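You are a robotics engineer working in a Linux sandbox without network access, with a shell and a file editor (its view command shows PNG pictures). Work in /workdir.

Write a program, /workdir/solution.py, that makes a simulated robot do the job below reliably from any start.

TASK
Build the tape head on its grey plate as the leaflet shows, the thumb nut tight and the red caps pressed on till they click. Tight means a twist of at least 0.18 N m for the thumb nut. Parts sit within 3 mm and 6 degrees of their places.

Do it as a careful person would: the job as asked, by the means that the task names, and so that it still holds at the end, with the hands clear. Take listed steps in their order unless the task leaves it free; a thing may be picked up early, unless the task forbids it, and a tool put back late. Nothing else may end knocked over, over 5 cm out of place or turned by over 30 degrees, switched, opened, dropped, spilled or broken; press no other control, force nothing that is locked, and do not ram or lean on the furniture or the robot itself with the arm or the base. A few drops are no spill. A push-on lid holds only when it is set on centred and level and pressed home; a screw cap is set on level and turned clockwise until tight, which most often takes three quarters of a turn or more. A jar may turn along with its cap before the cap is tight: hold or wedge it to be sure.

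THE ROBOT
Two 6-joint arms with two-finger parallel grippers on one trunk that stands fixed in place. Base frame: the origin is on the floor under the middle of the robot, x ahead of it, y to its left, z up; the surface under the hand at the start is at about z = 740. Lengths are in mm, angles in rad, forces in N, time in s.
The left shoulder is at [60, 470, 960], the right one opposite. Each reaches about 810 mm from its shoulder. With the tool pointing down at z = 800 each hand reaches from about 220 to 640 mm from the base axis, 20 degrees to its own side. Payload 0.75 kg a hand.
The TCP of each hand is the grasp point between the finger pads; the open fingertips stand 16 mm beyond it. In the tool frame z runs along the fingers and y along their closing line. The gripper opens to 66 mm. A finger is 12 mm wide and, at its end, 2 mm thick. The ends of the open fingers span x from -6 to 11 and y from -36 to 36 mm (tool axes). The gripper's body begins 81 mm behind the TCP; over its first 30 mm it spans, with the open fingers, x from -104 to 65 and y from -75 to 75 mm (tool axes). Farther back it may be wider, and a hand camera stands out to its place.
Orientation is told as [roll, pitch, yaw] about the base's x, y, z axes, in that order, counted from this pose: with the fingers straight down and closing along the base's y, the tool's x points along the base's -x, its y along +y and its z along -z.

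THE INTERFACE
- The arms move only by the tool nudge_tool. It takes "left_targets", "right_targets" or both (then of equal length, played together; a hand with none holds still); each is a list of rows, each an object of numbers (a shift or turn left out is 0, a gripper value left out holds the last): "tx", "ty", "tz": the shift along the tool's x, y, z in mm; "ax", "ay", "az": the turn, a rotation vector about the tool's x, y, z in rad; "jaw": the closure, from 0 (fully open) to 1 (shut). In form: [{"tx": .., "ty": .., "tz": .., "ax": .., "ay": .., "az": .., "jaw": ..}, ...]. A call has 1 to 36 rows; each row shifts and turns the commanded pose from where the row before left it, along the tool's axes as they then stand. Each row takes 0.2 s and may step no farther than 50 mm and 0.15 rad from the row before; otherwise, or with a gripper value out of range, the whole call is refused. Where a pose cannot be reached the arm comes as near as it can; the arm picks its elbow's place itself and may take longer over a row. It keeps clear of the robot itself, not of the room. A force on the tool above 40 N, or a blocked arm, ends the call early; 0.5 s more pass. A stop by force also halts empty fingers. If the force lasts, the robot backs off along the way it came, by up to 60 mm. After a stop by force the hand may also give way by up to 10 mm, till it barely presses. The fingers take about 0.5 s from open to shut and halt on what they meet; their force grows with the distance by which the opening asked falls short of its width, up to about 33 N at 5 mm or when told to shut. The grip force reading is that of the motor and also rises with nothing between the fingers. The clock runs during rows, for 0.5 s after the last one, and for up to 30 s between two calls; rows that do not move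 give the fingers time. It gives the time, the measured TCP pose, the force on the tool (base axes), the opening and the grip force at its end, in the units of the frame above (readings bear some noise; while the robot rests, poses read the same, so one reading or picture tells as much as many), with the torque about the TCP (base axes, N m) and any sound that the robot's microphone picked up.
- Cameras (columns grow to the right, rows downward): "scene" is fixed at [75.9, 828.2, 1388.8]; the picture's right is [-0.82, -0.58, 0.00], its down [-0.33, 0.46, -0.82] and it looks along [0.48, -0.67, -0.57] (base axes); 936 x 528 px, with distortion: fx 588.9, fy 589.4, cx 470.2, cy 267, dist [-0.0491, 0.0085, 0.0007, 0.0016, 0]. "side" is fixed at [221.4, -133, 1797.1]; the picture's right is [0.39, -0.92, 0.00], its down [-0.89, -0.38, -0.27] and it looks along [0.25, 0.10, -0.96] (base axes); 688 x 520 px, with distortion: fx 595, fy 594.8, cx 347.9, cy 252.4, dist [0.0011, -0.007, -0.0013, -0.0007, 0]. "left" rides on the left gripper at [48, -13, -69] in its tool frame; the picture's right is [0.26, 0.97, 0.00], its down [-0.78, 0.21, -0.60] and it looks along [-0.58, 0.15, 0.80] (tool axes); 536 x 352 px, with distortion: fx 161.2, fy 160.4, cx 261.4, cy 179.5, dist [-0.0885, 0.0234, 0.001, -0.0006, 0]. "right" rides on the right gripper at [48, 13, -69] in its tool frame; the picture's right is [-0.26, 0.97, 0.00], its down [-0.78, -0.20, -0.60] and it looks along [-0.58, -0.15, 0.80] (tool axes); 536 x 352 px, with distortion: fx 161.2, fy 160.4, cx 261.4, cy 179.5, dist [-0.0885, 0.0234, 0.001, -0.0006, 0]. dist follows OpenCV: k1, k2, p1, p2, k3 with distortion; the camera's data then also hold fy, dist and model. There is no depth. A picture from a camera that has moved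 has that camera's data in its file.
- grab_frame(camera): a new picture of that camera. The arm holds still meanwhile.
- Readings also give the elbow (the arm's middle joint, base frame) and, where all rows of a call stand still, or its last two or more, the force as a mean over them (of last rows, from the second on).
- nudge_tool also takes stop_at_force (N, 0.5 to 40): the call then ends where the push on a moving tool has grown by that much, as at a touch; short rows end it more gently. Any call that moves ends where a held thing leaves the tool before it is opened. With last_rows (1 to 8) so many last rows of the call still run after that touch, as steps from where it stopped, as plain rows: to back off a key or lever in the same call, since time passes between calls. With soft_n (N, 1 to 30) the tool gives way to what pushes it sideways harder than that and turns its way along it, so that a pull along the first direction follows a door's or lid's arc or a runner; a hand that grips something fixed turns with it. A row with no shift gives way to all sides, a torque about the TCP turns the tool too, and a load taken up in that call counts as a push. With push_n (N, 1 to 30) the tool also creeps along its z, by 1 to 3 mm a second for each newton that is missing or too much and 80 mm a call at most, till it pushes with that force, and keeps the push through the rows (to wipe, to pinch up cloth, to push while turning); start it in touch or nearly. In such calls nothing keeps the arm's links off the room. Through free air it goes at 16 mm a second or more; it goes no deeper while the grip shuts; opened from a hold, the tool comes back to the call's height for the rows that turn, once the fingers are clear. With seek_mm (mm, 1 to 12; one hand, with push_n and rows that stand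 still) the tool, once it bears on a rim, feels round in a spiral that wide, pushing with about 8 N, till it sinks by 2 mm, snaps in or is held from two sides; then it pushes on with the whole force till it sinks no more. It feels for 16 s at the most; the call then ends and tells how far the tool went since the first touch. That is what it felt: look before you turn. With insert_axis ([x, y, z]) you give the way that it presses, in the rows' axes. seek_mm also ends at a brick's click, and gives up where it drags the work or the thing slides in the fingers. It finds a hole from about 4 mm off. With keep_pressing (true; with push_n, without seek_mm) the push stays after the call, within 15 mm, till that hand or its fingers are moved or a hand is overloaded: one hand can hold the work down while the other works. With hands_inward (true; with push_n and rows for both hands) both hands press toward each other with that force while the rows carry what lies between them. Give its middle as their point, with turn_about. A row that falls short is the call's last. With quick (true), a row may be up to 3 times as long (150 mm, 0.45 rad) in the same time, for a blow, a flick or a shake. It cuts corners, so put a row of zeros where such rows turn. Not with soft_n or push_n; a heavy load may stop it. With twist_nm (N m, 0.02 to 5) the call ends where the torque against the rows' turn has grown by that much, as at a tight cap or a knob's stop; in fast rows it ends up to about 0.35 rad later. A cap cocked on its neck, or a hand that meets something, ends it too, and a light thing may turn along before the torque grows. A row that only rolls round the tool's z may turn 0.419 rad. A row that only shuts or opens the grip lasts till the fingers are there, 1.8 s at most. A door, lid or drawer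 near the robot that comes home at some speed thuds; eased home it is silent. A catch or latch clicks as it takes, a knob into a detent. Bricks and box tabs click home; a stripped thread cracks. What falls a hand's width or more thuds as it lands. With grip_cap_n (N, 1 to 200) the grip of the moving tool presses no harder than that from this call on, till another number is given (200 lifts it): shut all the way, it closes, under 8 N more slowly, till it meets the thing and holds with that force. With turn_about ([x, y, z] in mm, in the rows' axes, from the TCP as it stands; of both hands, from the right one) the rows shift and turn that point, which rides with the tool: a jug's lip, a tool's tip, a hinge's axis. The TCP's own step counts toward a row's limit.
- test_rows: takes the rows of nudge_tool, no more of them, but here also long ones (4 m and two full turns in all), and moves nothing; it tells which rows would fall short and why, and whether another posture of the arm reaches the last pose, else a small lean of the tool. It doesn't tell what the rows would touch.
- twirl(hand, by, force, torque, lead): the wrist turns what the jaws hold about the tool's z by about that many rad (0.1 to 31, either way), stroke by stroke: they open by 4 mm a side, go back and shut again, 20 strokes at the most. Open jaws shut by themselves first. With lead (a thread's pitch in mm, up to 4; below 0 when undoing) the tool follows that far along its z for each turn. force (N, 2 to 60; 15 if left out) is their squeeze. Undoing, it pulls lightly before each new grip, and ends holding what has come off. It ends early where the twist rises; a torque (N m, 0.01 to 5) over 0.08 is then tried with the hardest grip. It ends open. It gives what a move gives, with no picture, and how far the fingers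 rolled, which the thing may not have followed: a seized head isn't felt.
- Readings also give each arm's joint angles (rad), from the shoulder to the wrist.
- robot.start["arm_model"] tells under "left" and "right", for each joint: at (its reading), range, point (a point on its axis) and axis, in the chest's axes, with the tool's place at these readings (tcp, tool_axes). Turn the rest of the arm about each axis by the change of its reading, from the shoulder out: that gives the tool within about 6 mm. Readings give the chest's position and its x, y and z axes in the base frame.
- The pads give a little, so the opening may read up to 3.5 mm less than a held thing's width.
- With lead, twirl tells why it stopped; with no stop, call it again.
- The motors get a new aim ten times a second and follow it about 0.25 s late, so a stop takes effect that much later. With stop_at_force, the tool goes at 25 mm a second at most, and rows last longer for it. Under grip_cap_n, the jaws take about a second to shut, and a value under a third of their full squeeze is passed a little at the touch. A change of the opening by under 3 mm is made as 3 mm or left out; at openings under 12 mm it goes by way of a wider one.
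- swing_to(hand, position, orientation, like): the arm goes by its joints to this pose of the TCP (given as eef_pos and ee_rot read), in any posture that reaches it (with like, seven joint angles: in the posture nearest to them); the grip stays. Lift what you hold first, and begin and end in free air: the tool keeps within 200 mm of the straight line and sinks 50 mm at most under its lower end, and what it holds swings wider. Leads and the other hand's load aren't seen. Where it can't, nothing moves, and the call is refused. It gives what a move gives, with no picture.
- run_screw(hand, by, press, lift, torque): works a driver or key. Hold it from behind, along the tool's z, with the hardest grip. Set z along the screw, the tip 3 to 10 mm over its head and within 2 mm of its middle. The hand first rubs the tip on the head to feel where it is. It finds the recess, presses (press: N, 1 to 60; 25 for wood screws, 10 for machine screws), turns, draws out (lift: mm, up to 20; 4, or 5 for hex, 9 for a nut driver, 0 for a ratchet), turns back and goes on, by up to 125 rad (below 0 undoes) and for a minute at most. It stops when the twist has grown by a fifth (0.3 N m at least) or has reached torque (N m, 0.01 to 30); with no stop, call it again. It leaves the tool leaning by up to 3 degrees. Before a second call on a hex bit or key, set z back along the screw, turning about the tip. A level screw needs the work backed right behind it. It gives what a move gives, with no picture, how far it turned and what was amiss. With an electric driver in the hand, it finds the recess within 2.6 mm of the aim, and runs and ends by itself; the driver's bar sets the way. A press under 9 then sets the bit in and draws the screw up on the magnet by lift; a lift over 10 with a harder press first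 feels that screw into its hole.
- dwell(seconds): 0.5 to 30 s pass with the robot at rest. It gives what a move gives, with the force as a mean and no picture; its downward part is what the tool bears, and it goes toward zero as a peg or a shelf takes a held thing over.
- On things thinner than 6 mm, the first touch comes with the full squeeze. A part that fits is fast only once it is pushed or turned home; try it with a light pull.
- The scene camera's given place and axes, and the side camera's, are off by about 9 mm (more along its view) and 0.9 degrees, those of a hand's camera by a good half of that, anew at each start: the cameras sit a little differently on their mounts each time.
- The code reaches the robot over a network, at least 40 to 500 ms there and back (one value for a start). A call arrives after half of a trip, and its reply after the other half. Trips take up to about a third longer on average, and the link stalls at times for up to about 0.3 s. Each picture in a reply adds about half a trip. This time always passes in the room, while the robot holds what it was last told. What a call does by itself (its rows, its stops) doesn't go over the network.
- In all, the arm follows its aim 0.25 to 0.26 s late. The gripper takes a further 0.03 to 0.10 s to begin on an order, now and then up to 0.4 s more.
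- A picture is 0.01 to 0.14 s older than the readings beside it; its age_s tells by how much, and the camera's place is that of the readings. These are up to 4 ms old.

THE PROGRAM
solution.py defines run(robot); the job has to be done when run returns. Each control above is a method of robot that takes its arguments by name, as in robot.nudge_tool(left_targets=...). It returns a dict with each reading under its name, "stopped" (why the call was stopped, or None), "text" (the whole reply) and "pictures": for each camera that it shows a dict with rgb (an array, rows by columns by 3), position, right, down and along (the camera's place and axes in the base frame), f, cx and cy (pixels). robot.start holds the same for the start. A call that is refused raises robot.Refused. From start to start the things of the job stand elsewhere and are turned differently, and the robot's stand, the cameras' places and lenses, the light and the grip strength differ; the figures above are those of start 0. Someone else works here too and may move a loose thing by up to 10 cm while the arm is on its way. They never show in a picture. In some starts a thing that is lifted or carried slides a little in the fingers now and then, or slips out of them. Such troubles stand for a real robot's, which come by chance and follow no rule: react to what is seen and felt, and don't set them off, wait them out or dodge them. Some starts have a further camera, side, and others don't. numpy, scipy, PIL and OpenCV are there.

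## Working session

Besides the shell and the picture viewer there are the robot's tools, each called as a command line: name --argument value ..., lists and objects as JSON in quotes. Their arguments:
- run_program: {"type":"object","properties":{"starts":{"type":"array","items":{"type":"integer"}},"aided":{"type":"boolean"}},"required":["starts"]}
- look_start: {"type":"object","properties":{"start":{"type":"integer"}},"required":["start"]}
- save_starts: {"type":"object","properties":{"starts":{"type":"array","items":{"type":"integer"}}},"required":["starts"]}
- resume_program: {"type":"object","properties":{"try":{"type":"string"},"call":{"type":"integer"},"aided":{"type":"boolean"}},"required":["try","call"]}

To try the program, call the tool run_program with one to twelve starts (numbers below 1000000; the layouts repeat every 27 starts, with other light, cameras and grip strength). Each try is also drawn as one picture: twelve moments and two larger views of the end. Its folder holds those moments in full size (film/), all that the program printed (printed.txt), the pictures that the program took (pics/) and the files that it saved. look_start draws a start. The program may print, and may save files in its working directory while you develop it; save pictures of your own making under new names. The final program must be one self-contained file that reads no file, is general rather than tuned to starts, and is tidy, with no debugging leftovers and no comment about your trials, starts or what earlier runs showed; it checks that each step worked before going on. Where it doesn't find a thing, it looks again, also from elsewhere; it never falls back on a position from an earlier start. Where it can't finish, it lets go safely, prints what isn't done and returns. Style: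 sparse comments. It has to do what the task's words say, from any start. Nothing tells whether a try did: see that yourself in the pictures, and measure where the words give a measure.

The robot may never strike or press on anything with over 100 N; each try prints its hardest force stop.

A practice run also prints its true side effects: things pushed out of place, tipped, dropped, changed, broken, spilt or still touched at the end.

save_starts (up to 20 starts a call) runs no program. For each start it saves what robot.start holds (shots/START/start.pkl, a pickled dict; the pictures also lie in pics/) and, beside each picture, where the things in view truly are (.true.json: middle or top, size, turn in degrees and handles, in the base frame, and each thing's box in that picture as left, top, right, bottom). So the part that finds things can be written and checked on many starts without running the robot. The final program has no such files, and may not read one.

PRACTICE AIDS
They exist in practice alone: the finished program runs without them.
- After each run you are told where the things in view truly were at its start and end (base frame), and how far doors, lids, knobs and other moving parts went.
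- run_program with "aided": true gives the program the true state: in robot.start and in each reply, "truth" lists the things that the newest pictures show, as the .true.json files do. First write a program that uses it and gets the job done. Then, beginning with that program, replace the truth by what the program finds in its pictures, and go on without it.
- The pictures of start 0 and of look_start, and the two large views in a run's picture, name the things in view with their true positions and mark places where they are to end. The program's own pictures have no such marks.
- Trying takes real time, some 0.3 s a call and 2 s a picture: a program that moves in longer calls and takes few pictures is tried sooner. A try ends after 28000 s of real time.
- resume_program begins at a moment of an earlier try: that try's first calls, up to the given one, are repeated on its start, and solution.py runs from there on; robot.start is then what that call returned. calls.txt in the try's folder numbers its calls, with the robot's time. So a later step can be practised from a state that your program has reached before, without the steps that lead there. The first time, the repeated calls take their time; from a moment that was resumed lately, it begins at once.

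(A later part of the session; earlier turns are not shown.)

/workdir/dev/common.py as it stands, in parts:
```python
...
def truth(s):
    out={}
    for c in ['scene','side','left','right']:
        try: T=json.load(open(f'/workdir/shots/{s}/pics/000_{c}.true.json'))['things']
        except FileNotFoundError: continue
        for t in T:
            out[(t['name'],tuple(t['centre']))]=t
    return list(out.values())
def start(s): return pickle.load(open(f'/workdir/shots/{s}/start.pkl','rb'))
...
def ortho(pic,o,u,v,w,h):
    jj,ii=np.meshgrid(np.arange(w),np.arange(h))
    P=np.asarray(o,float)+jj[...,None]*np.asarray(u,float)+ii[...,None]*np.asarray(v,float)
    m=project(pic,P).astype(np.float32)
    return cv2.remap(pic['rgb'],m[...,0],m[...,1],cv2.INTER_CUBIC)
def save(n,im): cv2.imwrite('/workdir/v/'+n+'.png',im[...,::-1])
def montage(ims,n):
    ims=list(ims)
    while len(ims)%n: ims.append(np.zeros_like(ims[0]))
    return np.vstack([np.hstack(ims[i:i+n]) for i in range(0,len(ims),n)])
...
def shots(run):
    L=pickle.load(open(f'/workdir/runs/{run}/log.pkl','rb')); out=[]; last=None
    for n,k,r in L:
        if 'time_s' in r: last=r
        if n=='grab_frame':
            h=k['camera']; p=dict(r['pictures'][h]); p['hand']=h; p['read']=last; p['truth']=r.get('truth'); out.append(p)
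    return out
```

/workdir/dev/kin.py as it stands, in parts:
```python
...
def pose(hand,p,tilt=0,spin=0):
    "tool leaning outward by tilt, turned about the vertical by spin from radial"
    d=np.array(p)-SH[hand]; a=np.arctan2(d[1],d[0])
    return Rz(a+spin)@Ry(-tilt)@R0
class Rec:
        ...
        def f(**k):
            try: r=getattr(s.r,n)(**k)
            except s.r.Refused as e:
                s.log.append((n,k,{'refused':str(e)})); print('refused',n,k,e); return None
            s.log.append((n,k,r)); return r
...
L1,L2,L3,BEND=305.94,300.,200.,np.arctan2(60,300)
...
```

View /workdir/v/a.png

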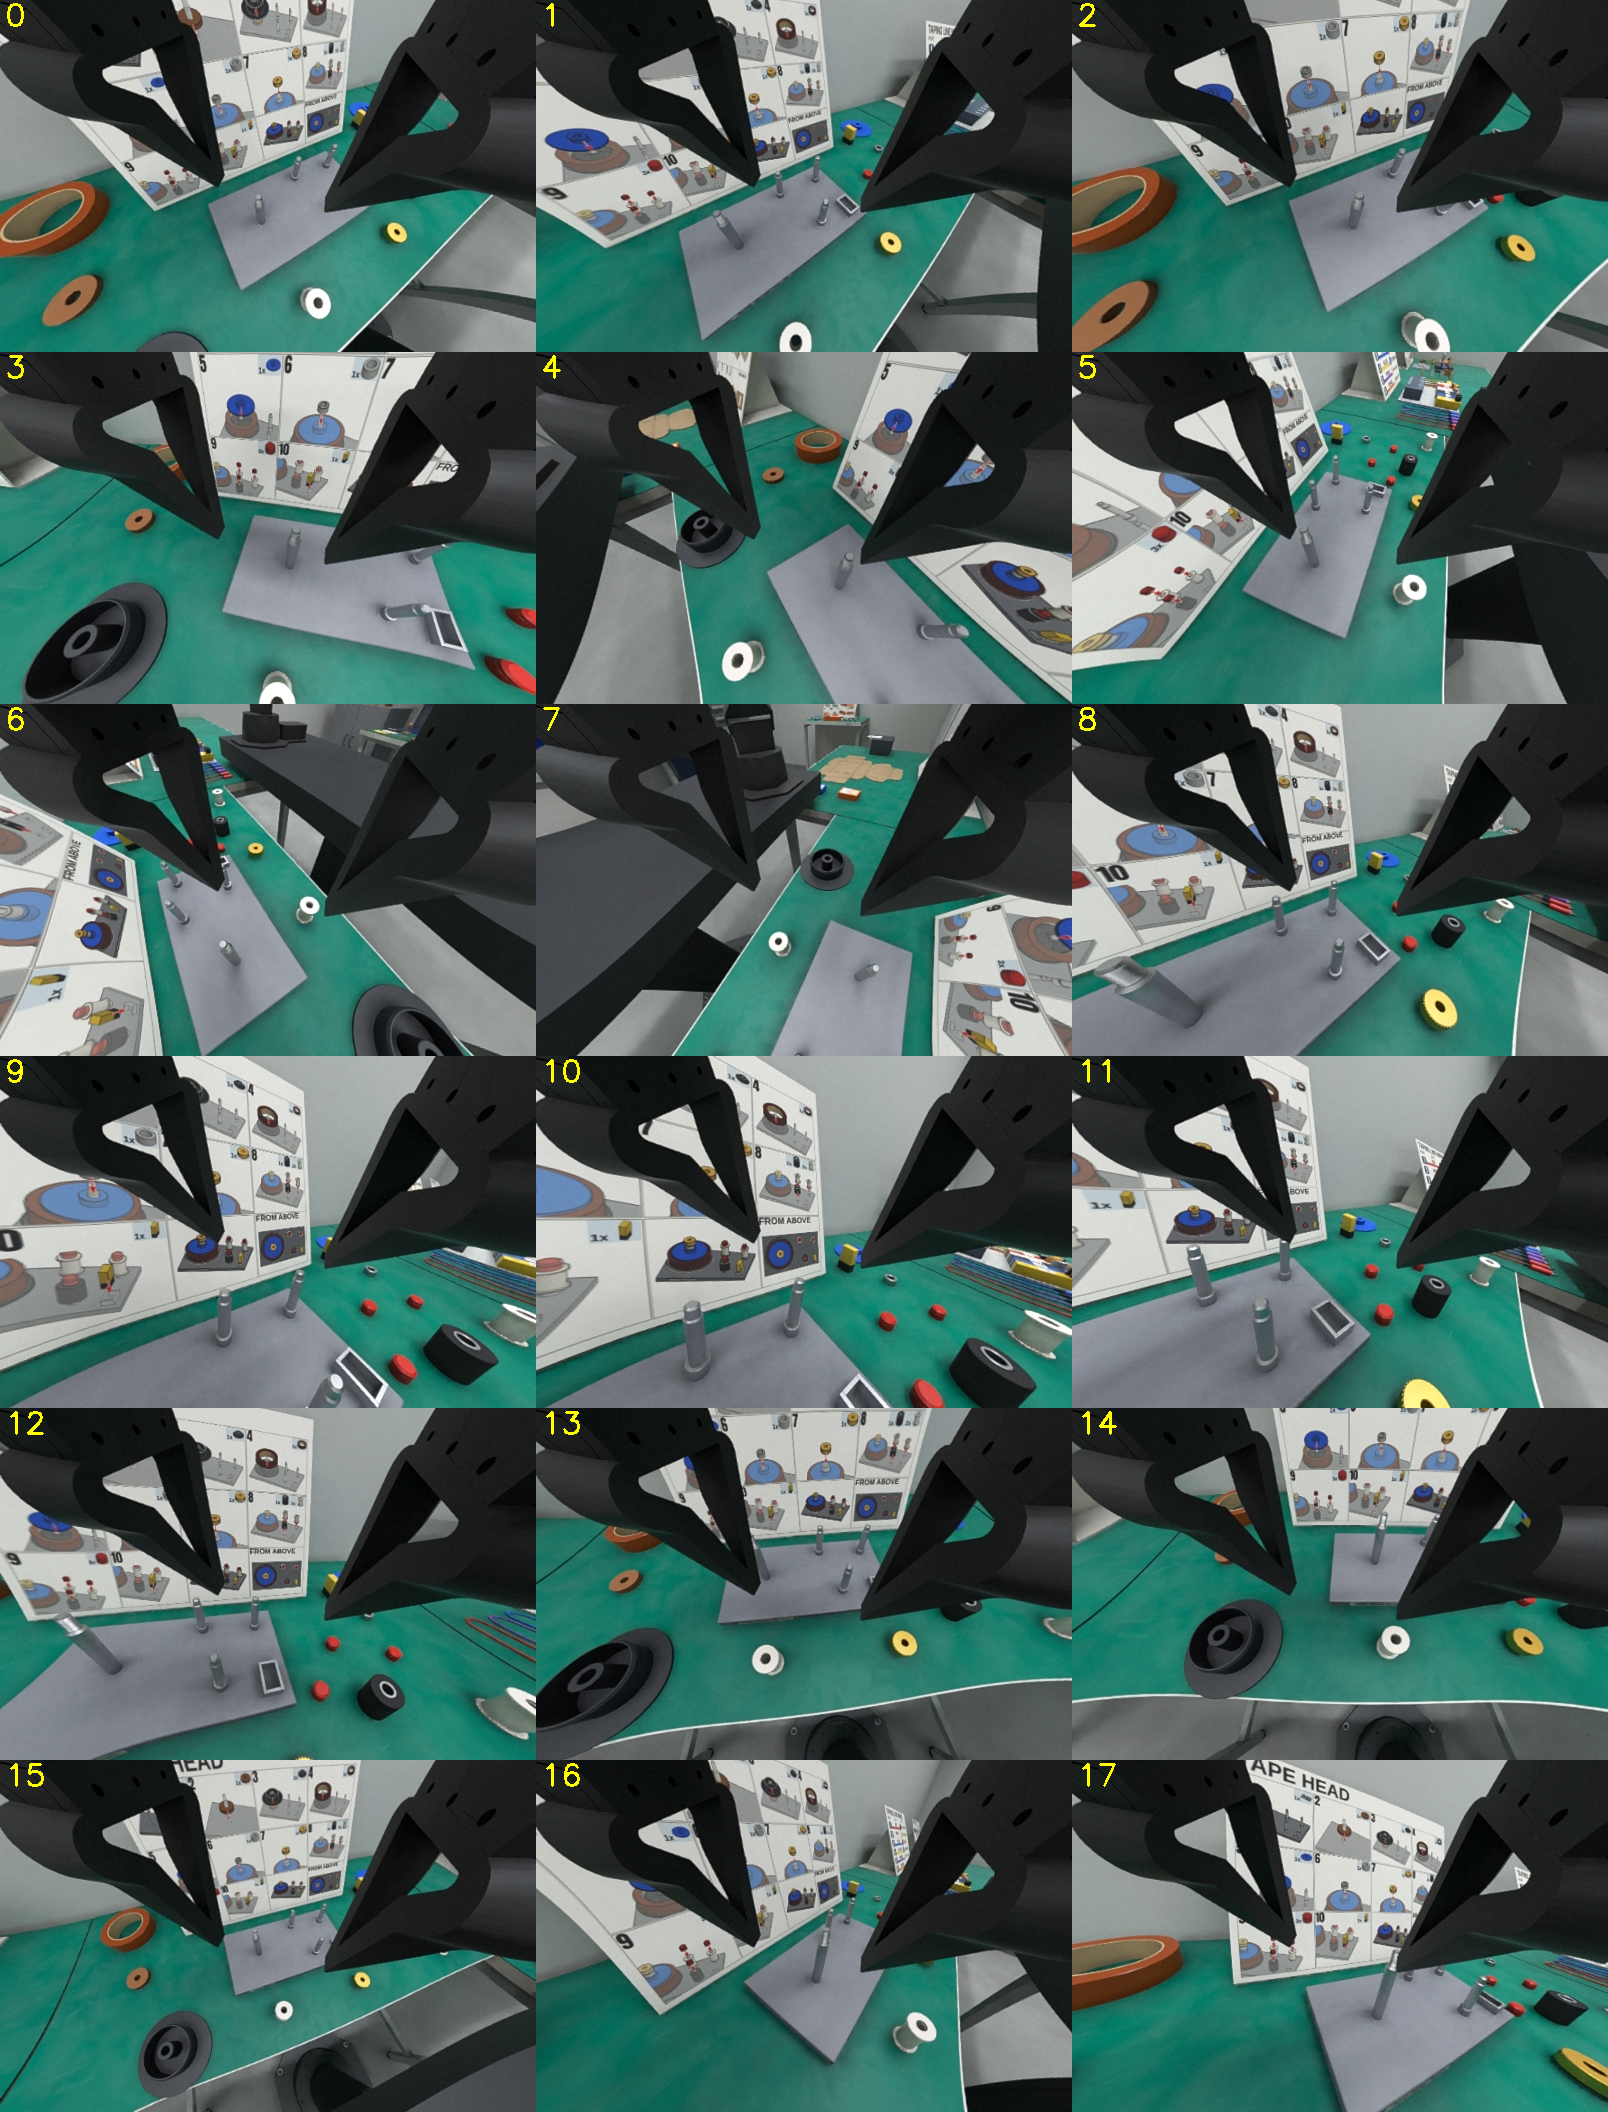

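```bash
cd /workdir/dev; cat >> common.py <<'E'
def virt(p,target,size,mmpp):
    "view of the picture looking straight at target, upright, mmpp at the target's distance"
    t=np.array(target,float); d=t-p['position']; d/=np.linalg.norm(d)
    u=np.cross(d,[0,0,1.]); u/=np.linalg.norm(u); v=np.cross(d,u)
    return ortho(p,t-(u+v)*size*mmpp/2,u*mmpp,v*mmpp,size,size)
E
python3 -c "
from common import *
S=shots('006_start8'); T=truth(8)
ims=[]
k=20
for t in T:
    if t['name'] in ('brake ring','reel hub','amber tape roll'):
        for j in (1,2):
            ims.append(virt(S[k+j],t['centre'],330,(t['size'][0]+40)/330))
        k+=3
k+=7
for t in T:
    if t['name'] in ('clamp disc','spacer sleeve','guide roller','pinch roller','felt wiper','thumb nut','retaining cap'):
        for j in (0,1):
            ims.append(virt(S[k+j],t['centre'],330,(max(t['size'])+45)/330))
        k+=2
ims=ims[:10]+ims[12:22]
for i,c in ((8,(435,138,800)),(17,(435,138,800)),(11,(400,20,780)),(10,(470,40,780)),(11,(395,-25,755))):
    ims.append(virt(S[i],c,330,.36 if c[2]==800 else .28))
save('a',montage(ims,5))
"; ls ../runs/006_start1/film
```

```text
00_0s.png
01_16s.png
02_40s.png
03_56s.png
04_77s.png
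05_97s.png
06_122s.png
07_144s.png
08_184s.png
09_217s.png
10_273s.png
11_319s.png
```

View /workdir/v/a.png

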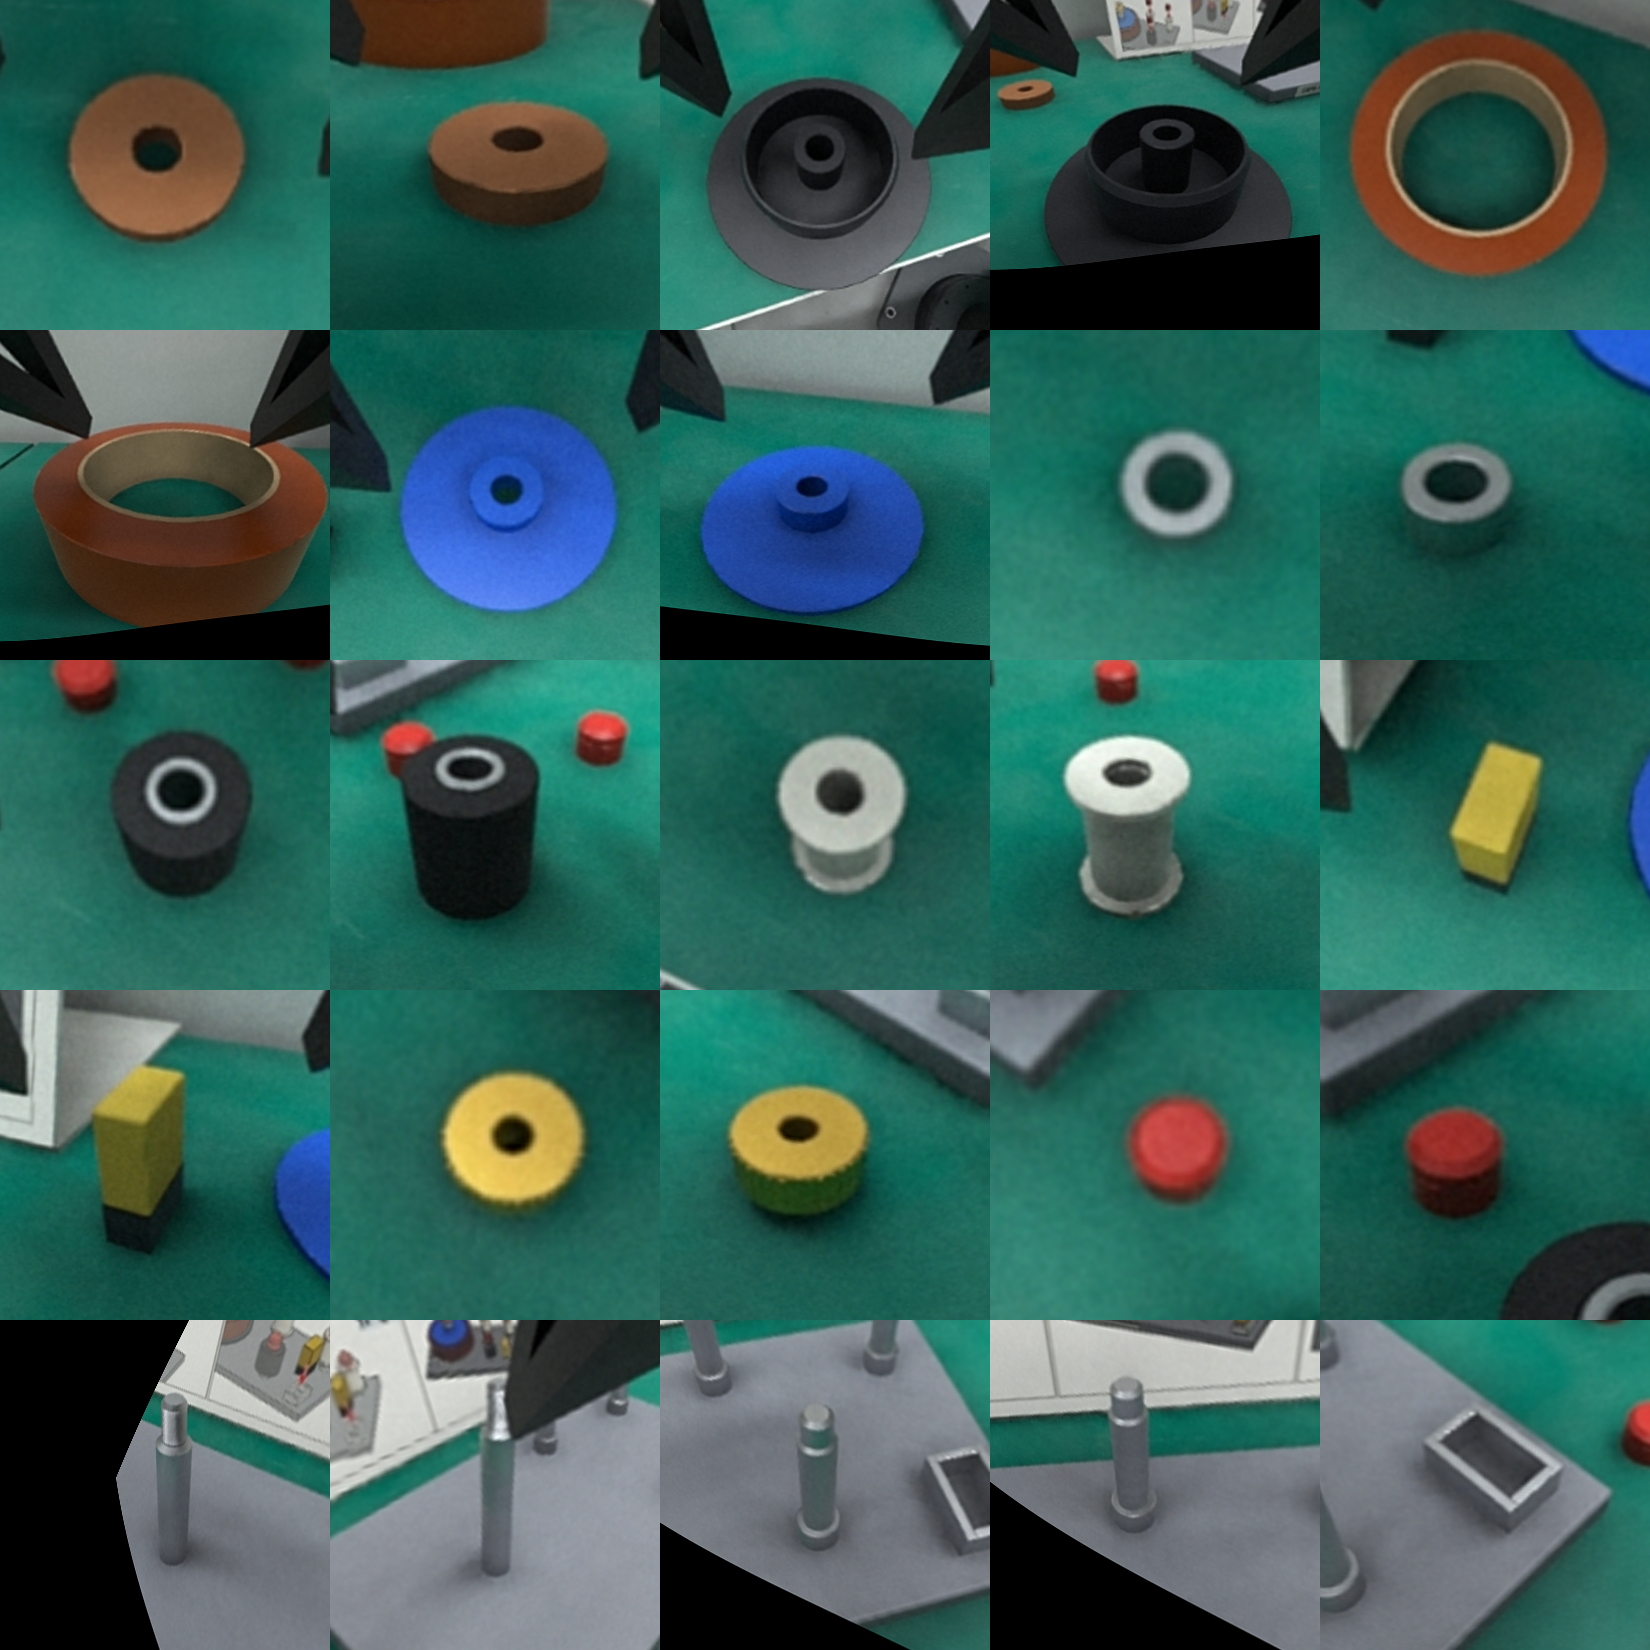

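```bash
cd /workdir/dev; python3 -c "
from common import *
ims=[]
for run,idx in (('006_start8',(29,31,33,34)),('006_start13',(62,64,66,67))):
  S=shots(run)
  for i in idx:
    p=S[i]; im=p['rgb'][::-1,::-1][60:260,140:410]; im=(255*(im/255.)**.5).astype(np.uint8); im=cv2.resize(im,None,fx=3,fy=3,interpolation=cv2.INTER_CUBIC)
    cv2.putText(im,p['hand']+' '+str(p['read'][p['hand']+'_gripper_width']),(5,25),0,1,(255,255,0),2); ims.append(im)
save('a',montage([ims[i] for i in (0,1,3,4,5,7)],2))
ims=[]
for s,c in ((13,'scene'),(12,'scene'),(8,'scene'),(26,'side'),(18,'scene'),(9,'scene')):
    S=start(s); p=S['pictures'][c]; h='left'
    im=virt(p,np.array(S[h+'_eef_pos'])+[0,0,100],480,.7); im=(255*(im/255.)**.6).astype(np.uint8); ims.append(im)
save('b',montage(ims,3))
"
```

```text
(no output)
```

View /workdir/v/a.png

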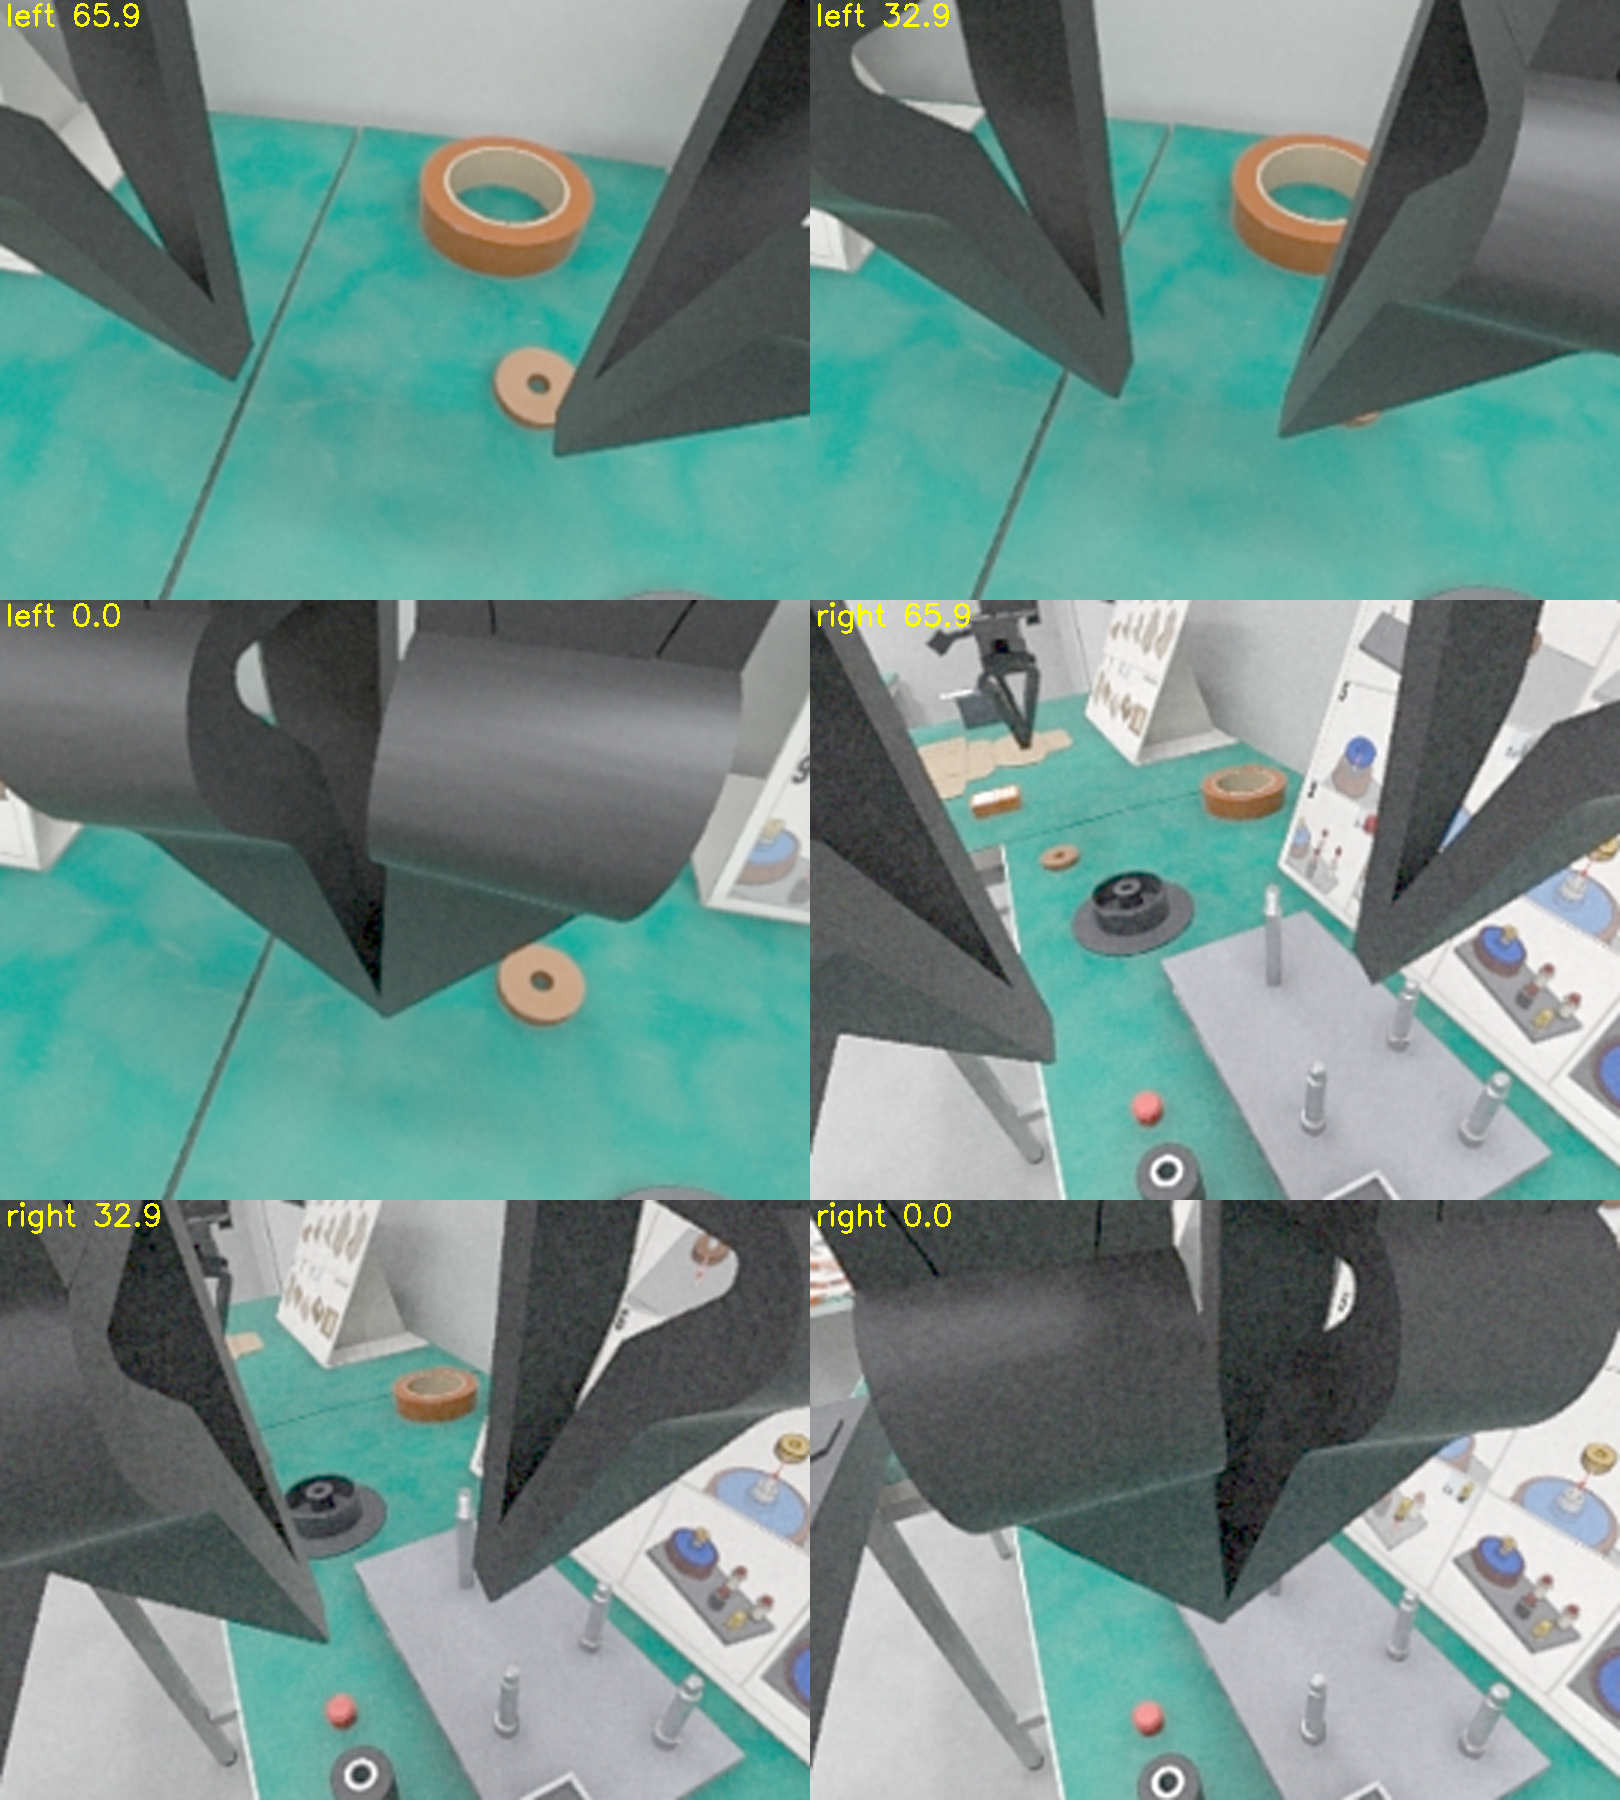

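View /workdir/v/b.png

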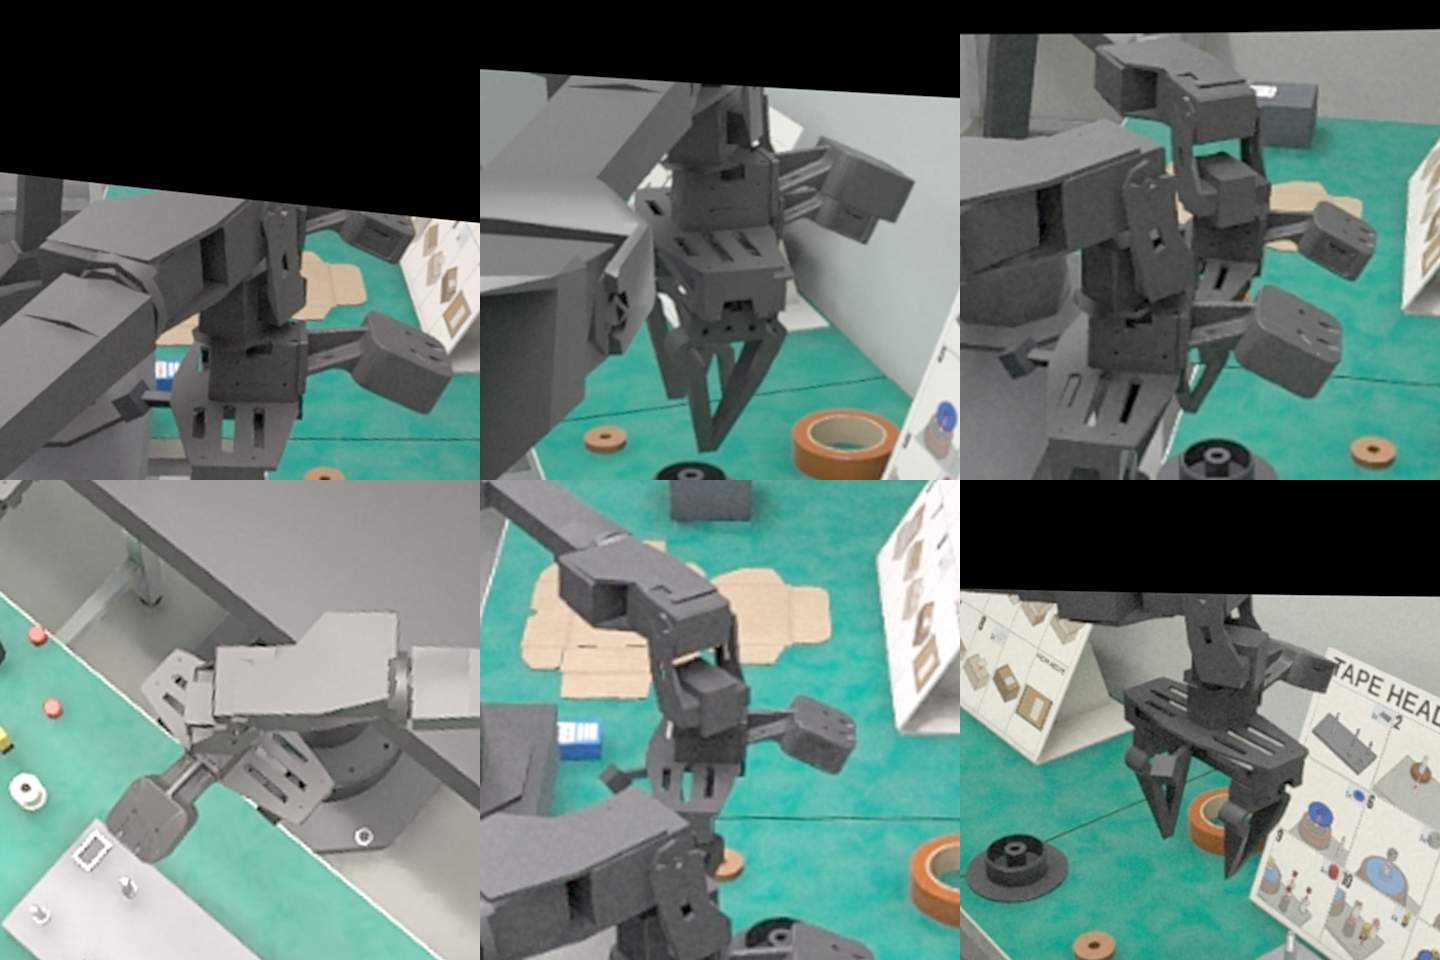

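```bash
cd /workdir/dev
cat > eng.py <<'E'
import numpy as np, cv2
from scipy.ndimage import map_coordinates
from kin import *
def pix(K,Pc):
    z=np.maximum(Pc[...,2],1e-3); x=Pc[...,0]/z; y=Pc[...,1]/z
    r2=np.minimum(x*x+y*y,9); k1,k2,p1,p2,_=K['dist']; k=1+k1*r2+k2*r2*r2
    return np.stack([K['f']*(x*k+2*p1*x*y+p2*(r2+2*x*x))+K['cx'],K['fy']*(y*k+p1*(r2+2*y*y)+2*p2*x*y)+K['cy']],-1)
def campose(p):
    R=np.stack([p['right'],p['down'],p['along']],1); U,_,V=np.linalg.svd(R); return np.array(p['position'],float),U@V
# solid: ('t',x,y,z0,z1,r0,r1,bore,flags) or ('b',x0,x1,y0,y1,z0,z1,flags)
def contour(solids,eye,ref=None):
    P=[];T=[];O=[];F=[]
    ref=ref or solids
    def add(p,t,o,f):
        P.append(p);T.append(np.broadcast_to(t,p.shape));O.append(np.broadcast_to(o,p.shape));F.extend([f]*len(p))
    for i,(s,q) in enumerate(zip(solids,ref)):
        fl=s[-1]
        if s[0]=='t':
            _,x,y,z0,z1,r0,r1,b,_=s
            for key,r,z,rr in (('b',r0,z0,q[5]),('t',r1,z1,q[6]),('h',b,z1,q[7])):
                if key not in fl: continue
                n=int(np.clip(rr*2.5,16,90)); a=np.arange(n)*2*np.pi/n; c=np.stack([np.cos(a),np.sin(a),0*a],1)
                add(c*r+[x,y,z],np.stack([-c[:,1],c[:,0],0*a],1),c*(-1 if key=='h' else 1)+[0,0,-1 if key=='b' else 1],f'{i}{key}')
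            if 's' in fl:
                d=eye[:2]-[x,y]; re=r0+(r1-r0)*(eye[2]-z0)/(z1-z0); ph=np.arccos(np.clip(re/np.hypot(*d),-1,1))
                n=max(2,int((q[4]-q[3])/2.5)); f=(np.arange(n)+.5)/n
                for sg in (1,-1):
                    a=np.arctan2(d[1],d[0])+sg*ph; c=np.array([np.cos(a),np.sin(a),0])
                    A=c*r0+[x,y,z0];B=c*r1+[x,y,z1]; add(A+f[:,None]*(B-A),(B-A)/np.linalg.norm(B-A),c,f'{i}s')
        else:
            lim=np.array(s[1:7]).reshape(3,2); ql=np.array(q[1:7]).reshape(3,2)
            for ax in range(3):
                u,v=[k for k in range(3) if k!=ax]; n=max(2,int((ql[ax,1]-ql[ax,0])/3)); f=(np.arange(n)+.5)/n
                for a in (0,1):
                    for b in (0,1):
                        key='s' if ax==2 else 'bt'[b]
                        if key not in fl: continue
                        p=np.zeros((n,3)); p[:,ax]=lim[ax,0]+f*(lim[ax,1]-lim[ax,0]); p[:,u]=lim[u,a]; p[:,v]=lim[v,b]
                        o=np.zeros(3); o[u]=2*a-1;o[v]=2*b-1
                        add(p,np.eye(3)[ax],o,f'{i}{key}')
    return np.vstack(P),np.vstack(T),np.vstack(O),np.array(F)
def blocked(P,eye,solids,m=0.15):
    D=eye-P; D=np.where(np.abs(D)<1e-9,1e-9,D); out=np.zeros(len(P),bool)
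    for s in solids:
        if s[0]=='t':
            _,x,y,z0,z1,r0,r1,b,_=s
            ta=(z0+m-P[:,2])/D[:,2]; tb=(z1-m-P[:,2])/D[:,2]
            lo=np.maximum(np.minimum(ta,tb),0); hi=np.minimum(np.maximum(ta,tb),1)
            o=P[:,:2]-[x,y]; d=D[:,:2]; tm=np.clip(-(o*d).sum(1)/(d*d).sum(1),lo,hi)
            rad=lambda t:np.linalg.norm(o+t[:,None]*d,axis=1)
            R=lambda t:r0+(r1-r0)*(P[:,2]+t*D[:,2]-z0)/(z1-z0)-m
            out|=(hi>lo)&((rad(tm)<R(tm))|(rad(lo)<R(lo))|(rad(hi)<R(hi)))&(np.maximum(rad(lo),rad(hi))>b+m)
        else:
            lim=np.array(s[1:7]).reshape(3,2)+[m,-m]
            ta=(lim[:,0]-P)/D; tb=(lim[:,1]-P)/D
            out|=np.minimum(np.maximum(ta,tb).min(1),1)>np.maximum(np.minimum(ta,tb).max(1),0)
    return out
def profiles(img,u,n,L,step=.5):
    s=np.arange(-L,L+1e-6,step); t=np.stack([-n[:,1],n[:,0]],1); acc=0
    for k in (-1,0,1):
        q=(u[:,None]+s[None,:,None]*n[:,None]+k*t[:,None]).astype(np.float32)
        acc=acc+cv2.remap(img,q[...,0],q[...,1],cv2.INTER_CUBIC,borderMode=cv2.BORDER_REPLICATE)
    return s,acc/3
def peak(s,g,w):
    j=np.clip(np.argmax(g*w,1),1,g.shape[1]-2); i=np.arange(len(g)); a,b,c=g[i,j-1],g[i,j],g[i,j+1]
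    ok=(b>=a)&(b>=c); off=np.clip(.5*(a-c)/np.minimum(a-2*b+c,-1e-6),-1,1)
    return s[j]+off*(s[1]-s[0]),np.where(ok,b,0)
def fingermask(p):
    im=cv2.GaussianBlur(p['rgb'],(0,0),1).astype(int); m=((im.max(2)<85)&(im.max(2)-im.min(2)<24)).astype(np.uint8)
    n,lab=cv2.connectedComponents(cv2.morphologyEx(m,cv2.MORPH_OPEN,np.ones((3,3))))
    keep=np.isin(lab,[l for l in np.unique(lab[-20:]) if l>0]); return cv2.dilate(keep.astype(np.uint8),np.ones((9,9)))
E
cat > t1.py <<'E'
from common import *
S=shots('006_start8')
ims=[]
for i,z in ((12,750),(5,750),(3,750),(7,750)):
    im=ortho(S[i],[435+100,78+150,z],[0,-.4,0],[-.4,0,0],750,500).copy()
    for k in range(-140,141,20): cv2.line(im,(int((150-k)/.4),0),(int((150-k)/.4),8),(255,255,0)); cv2.putText(im,str(k),(int((150-k)/.4)-12,20),0,.4,(255,255,0))
    for k in range(-80,81,20): cv2.line(im,(0,int((100-k)/.4)),(8,int((100-k)/.4)),(255,255,0)); cv2.putText(im,str(k),(10,int((100-k)/.4)+4),0,.4,(255,255,0))
    cv2.rectangle(im,(62,80),(687,420),(255,0,0)); ims.append(im)
save('a',montage(ims,2))
E
python3 t1.py
```

```text
(no output)
```

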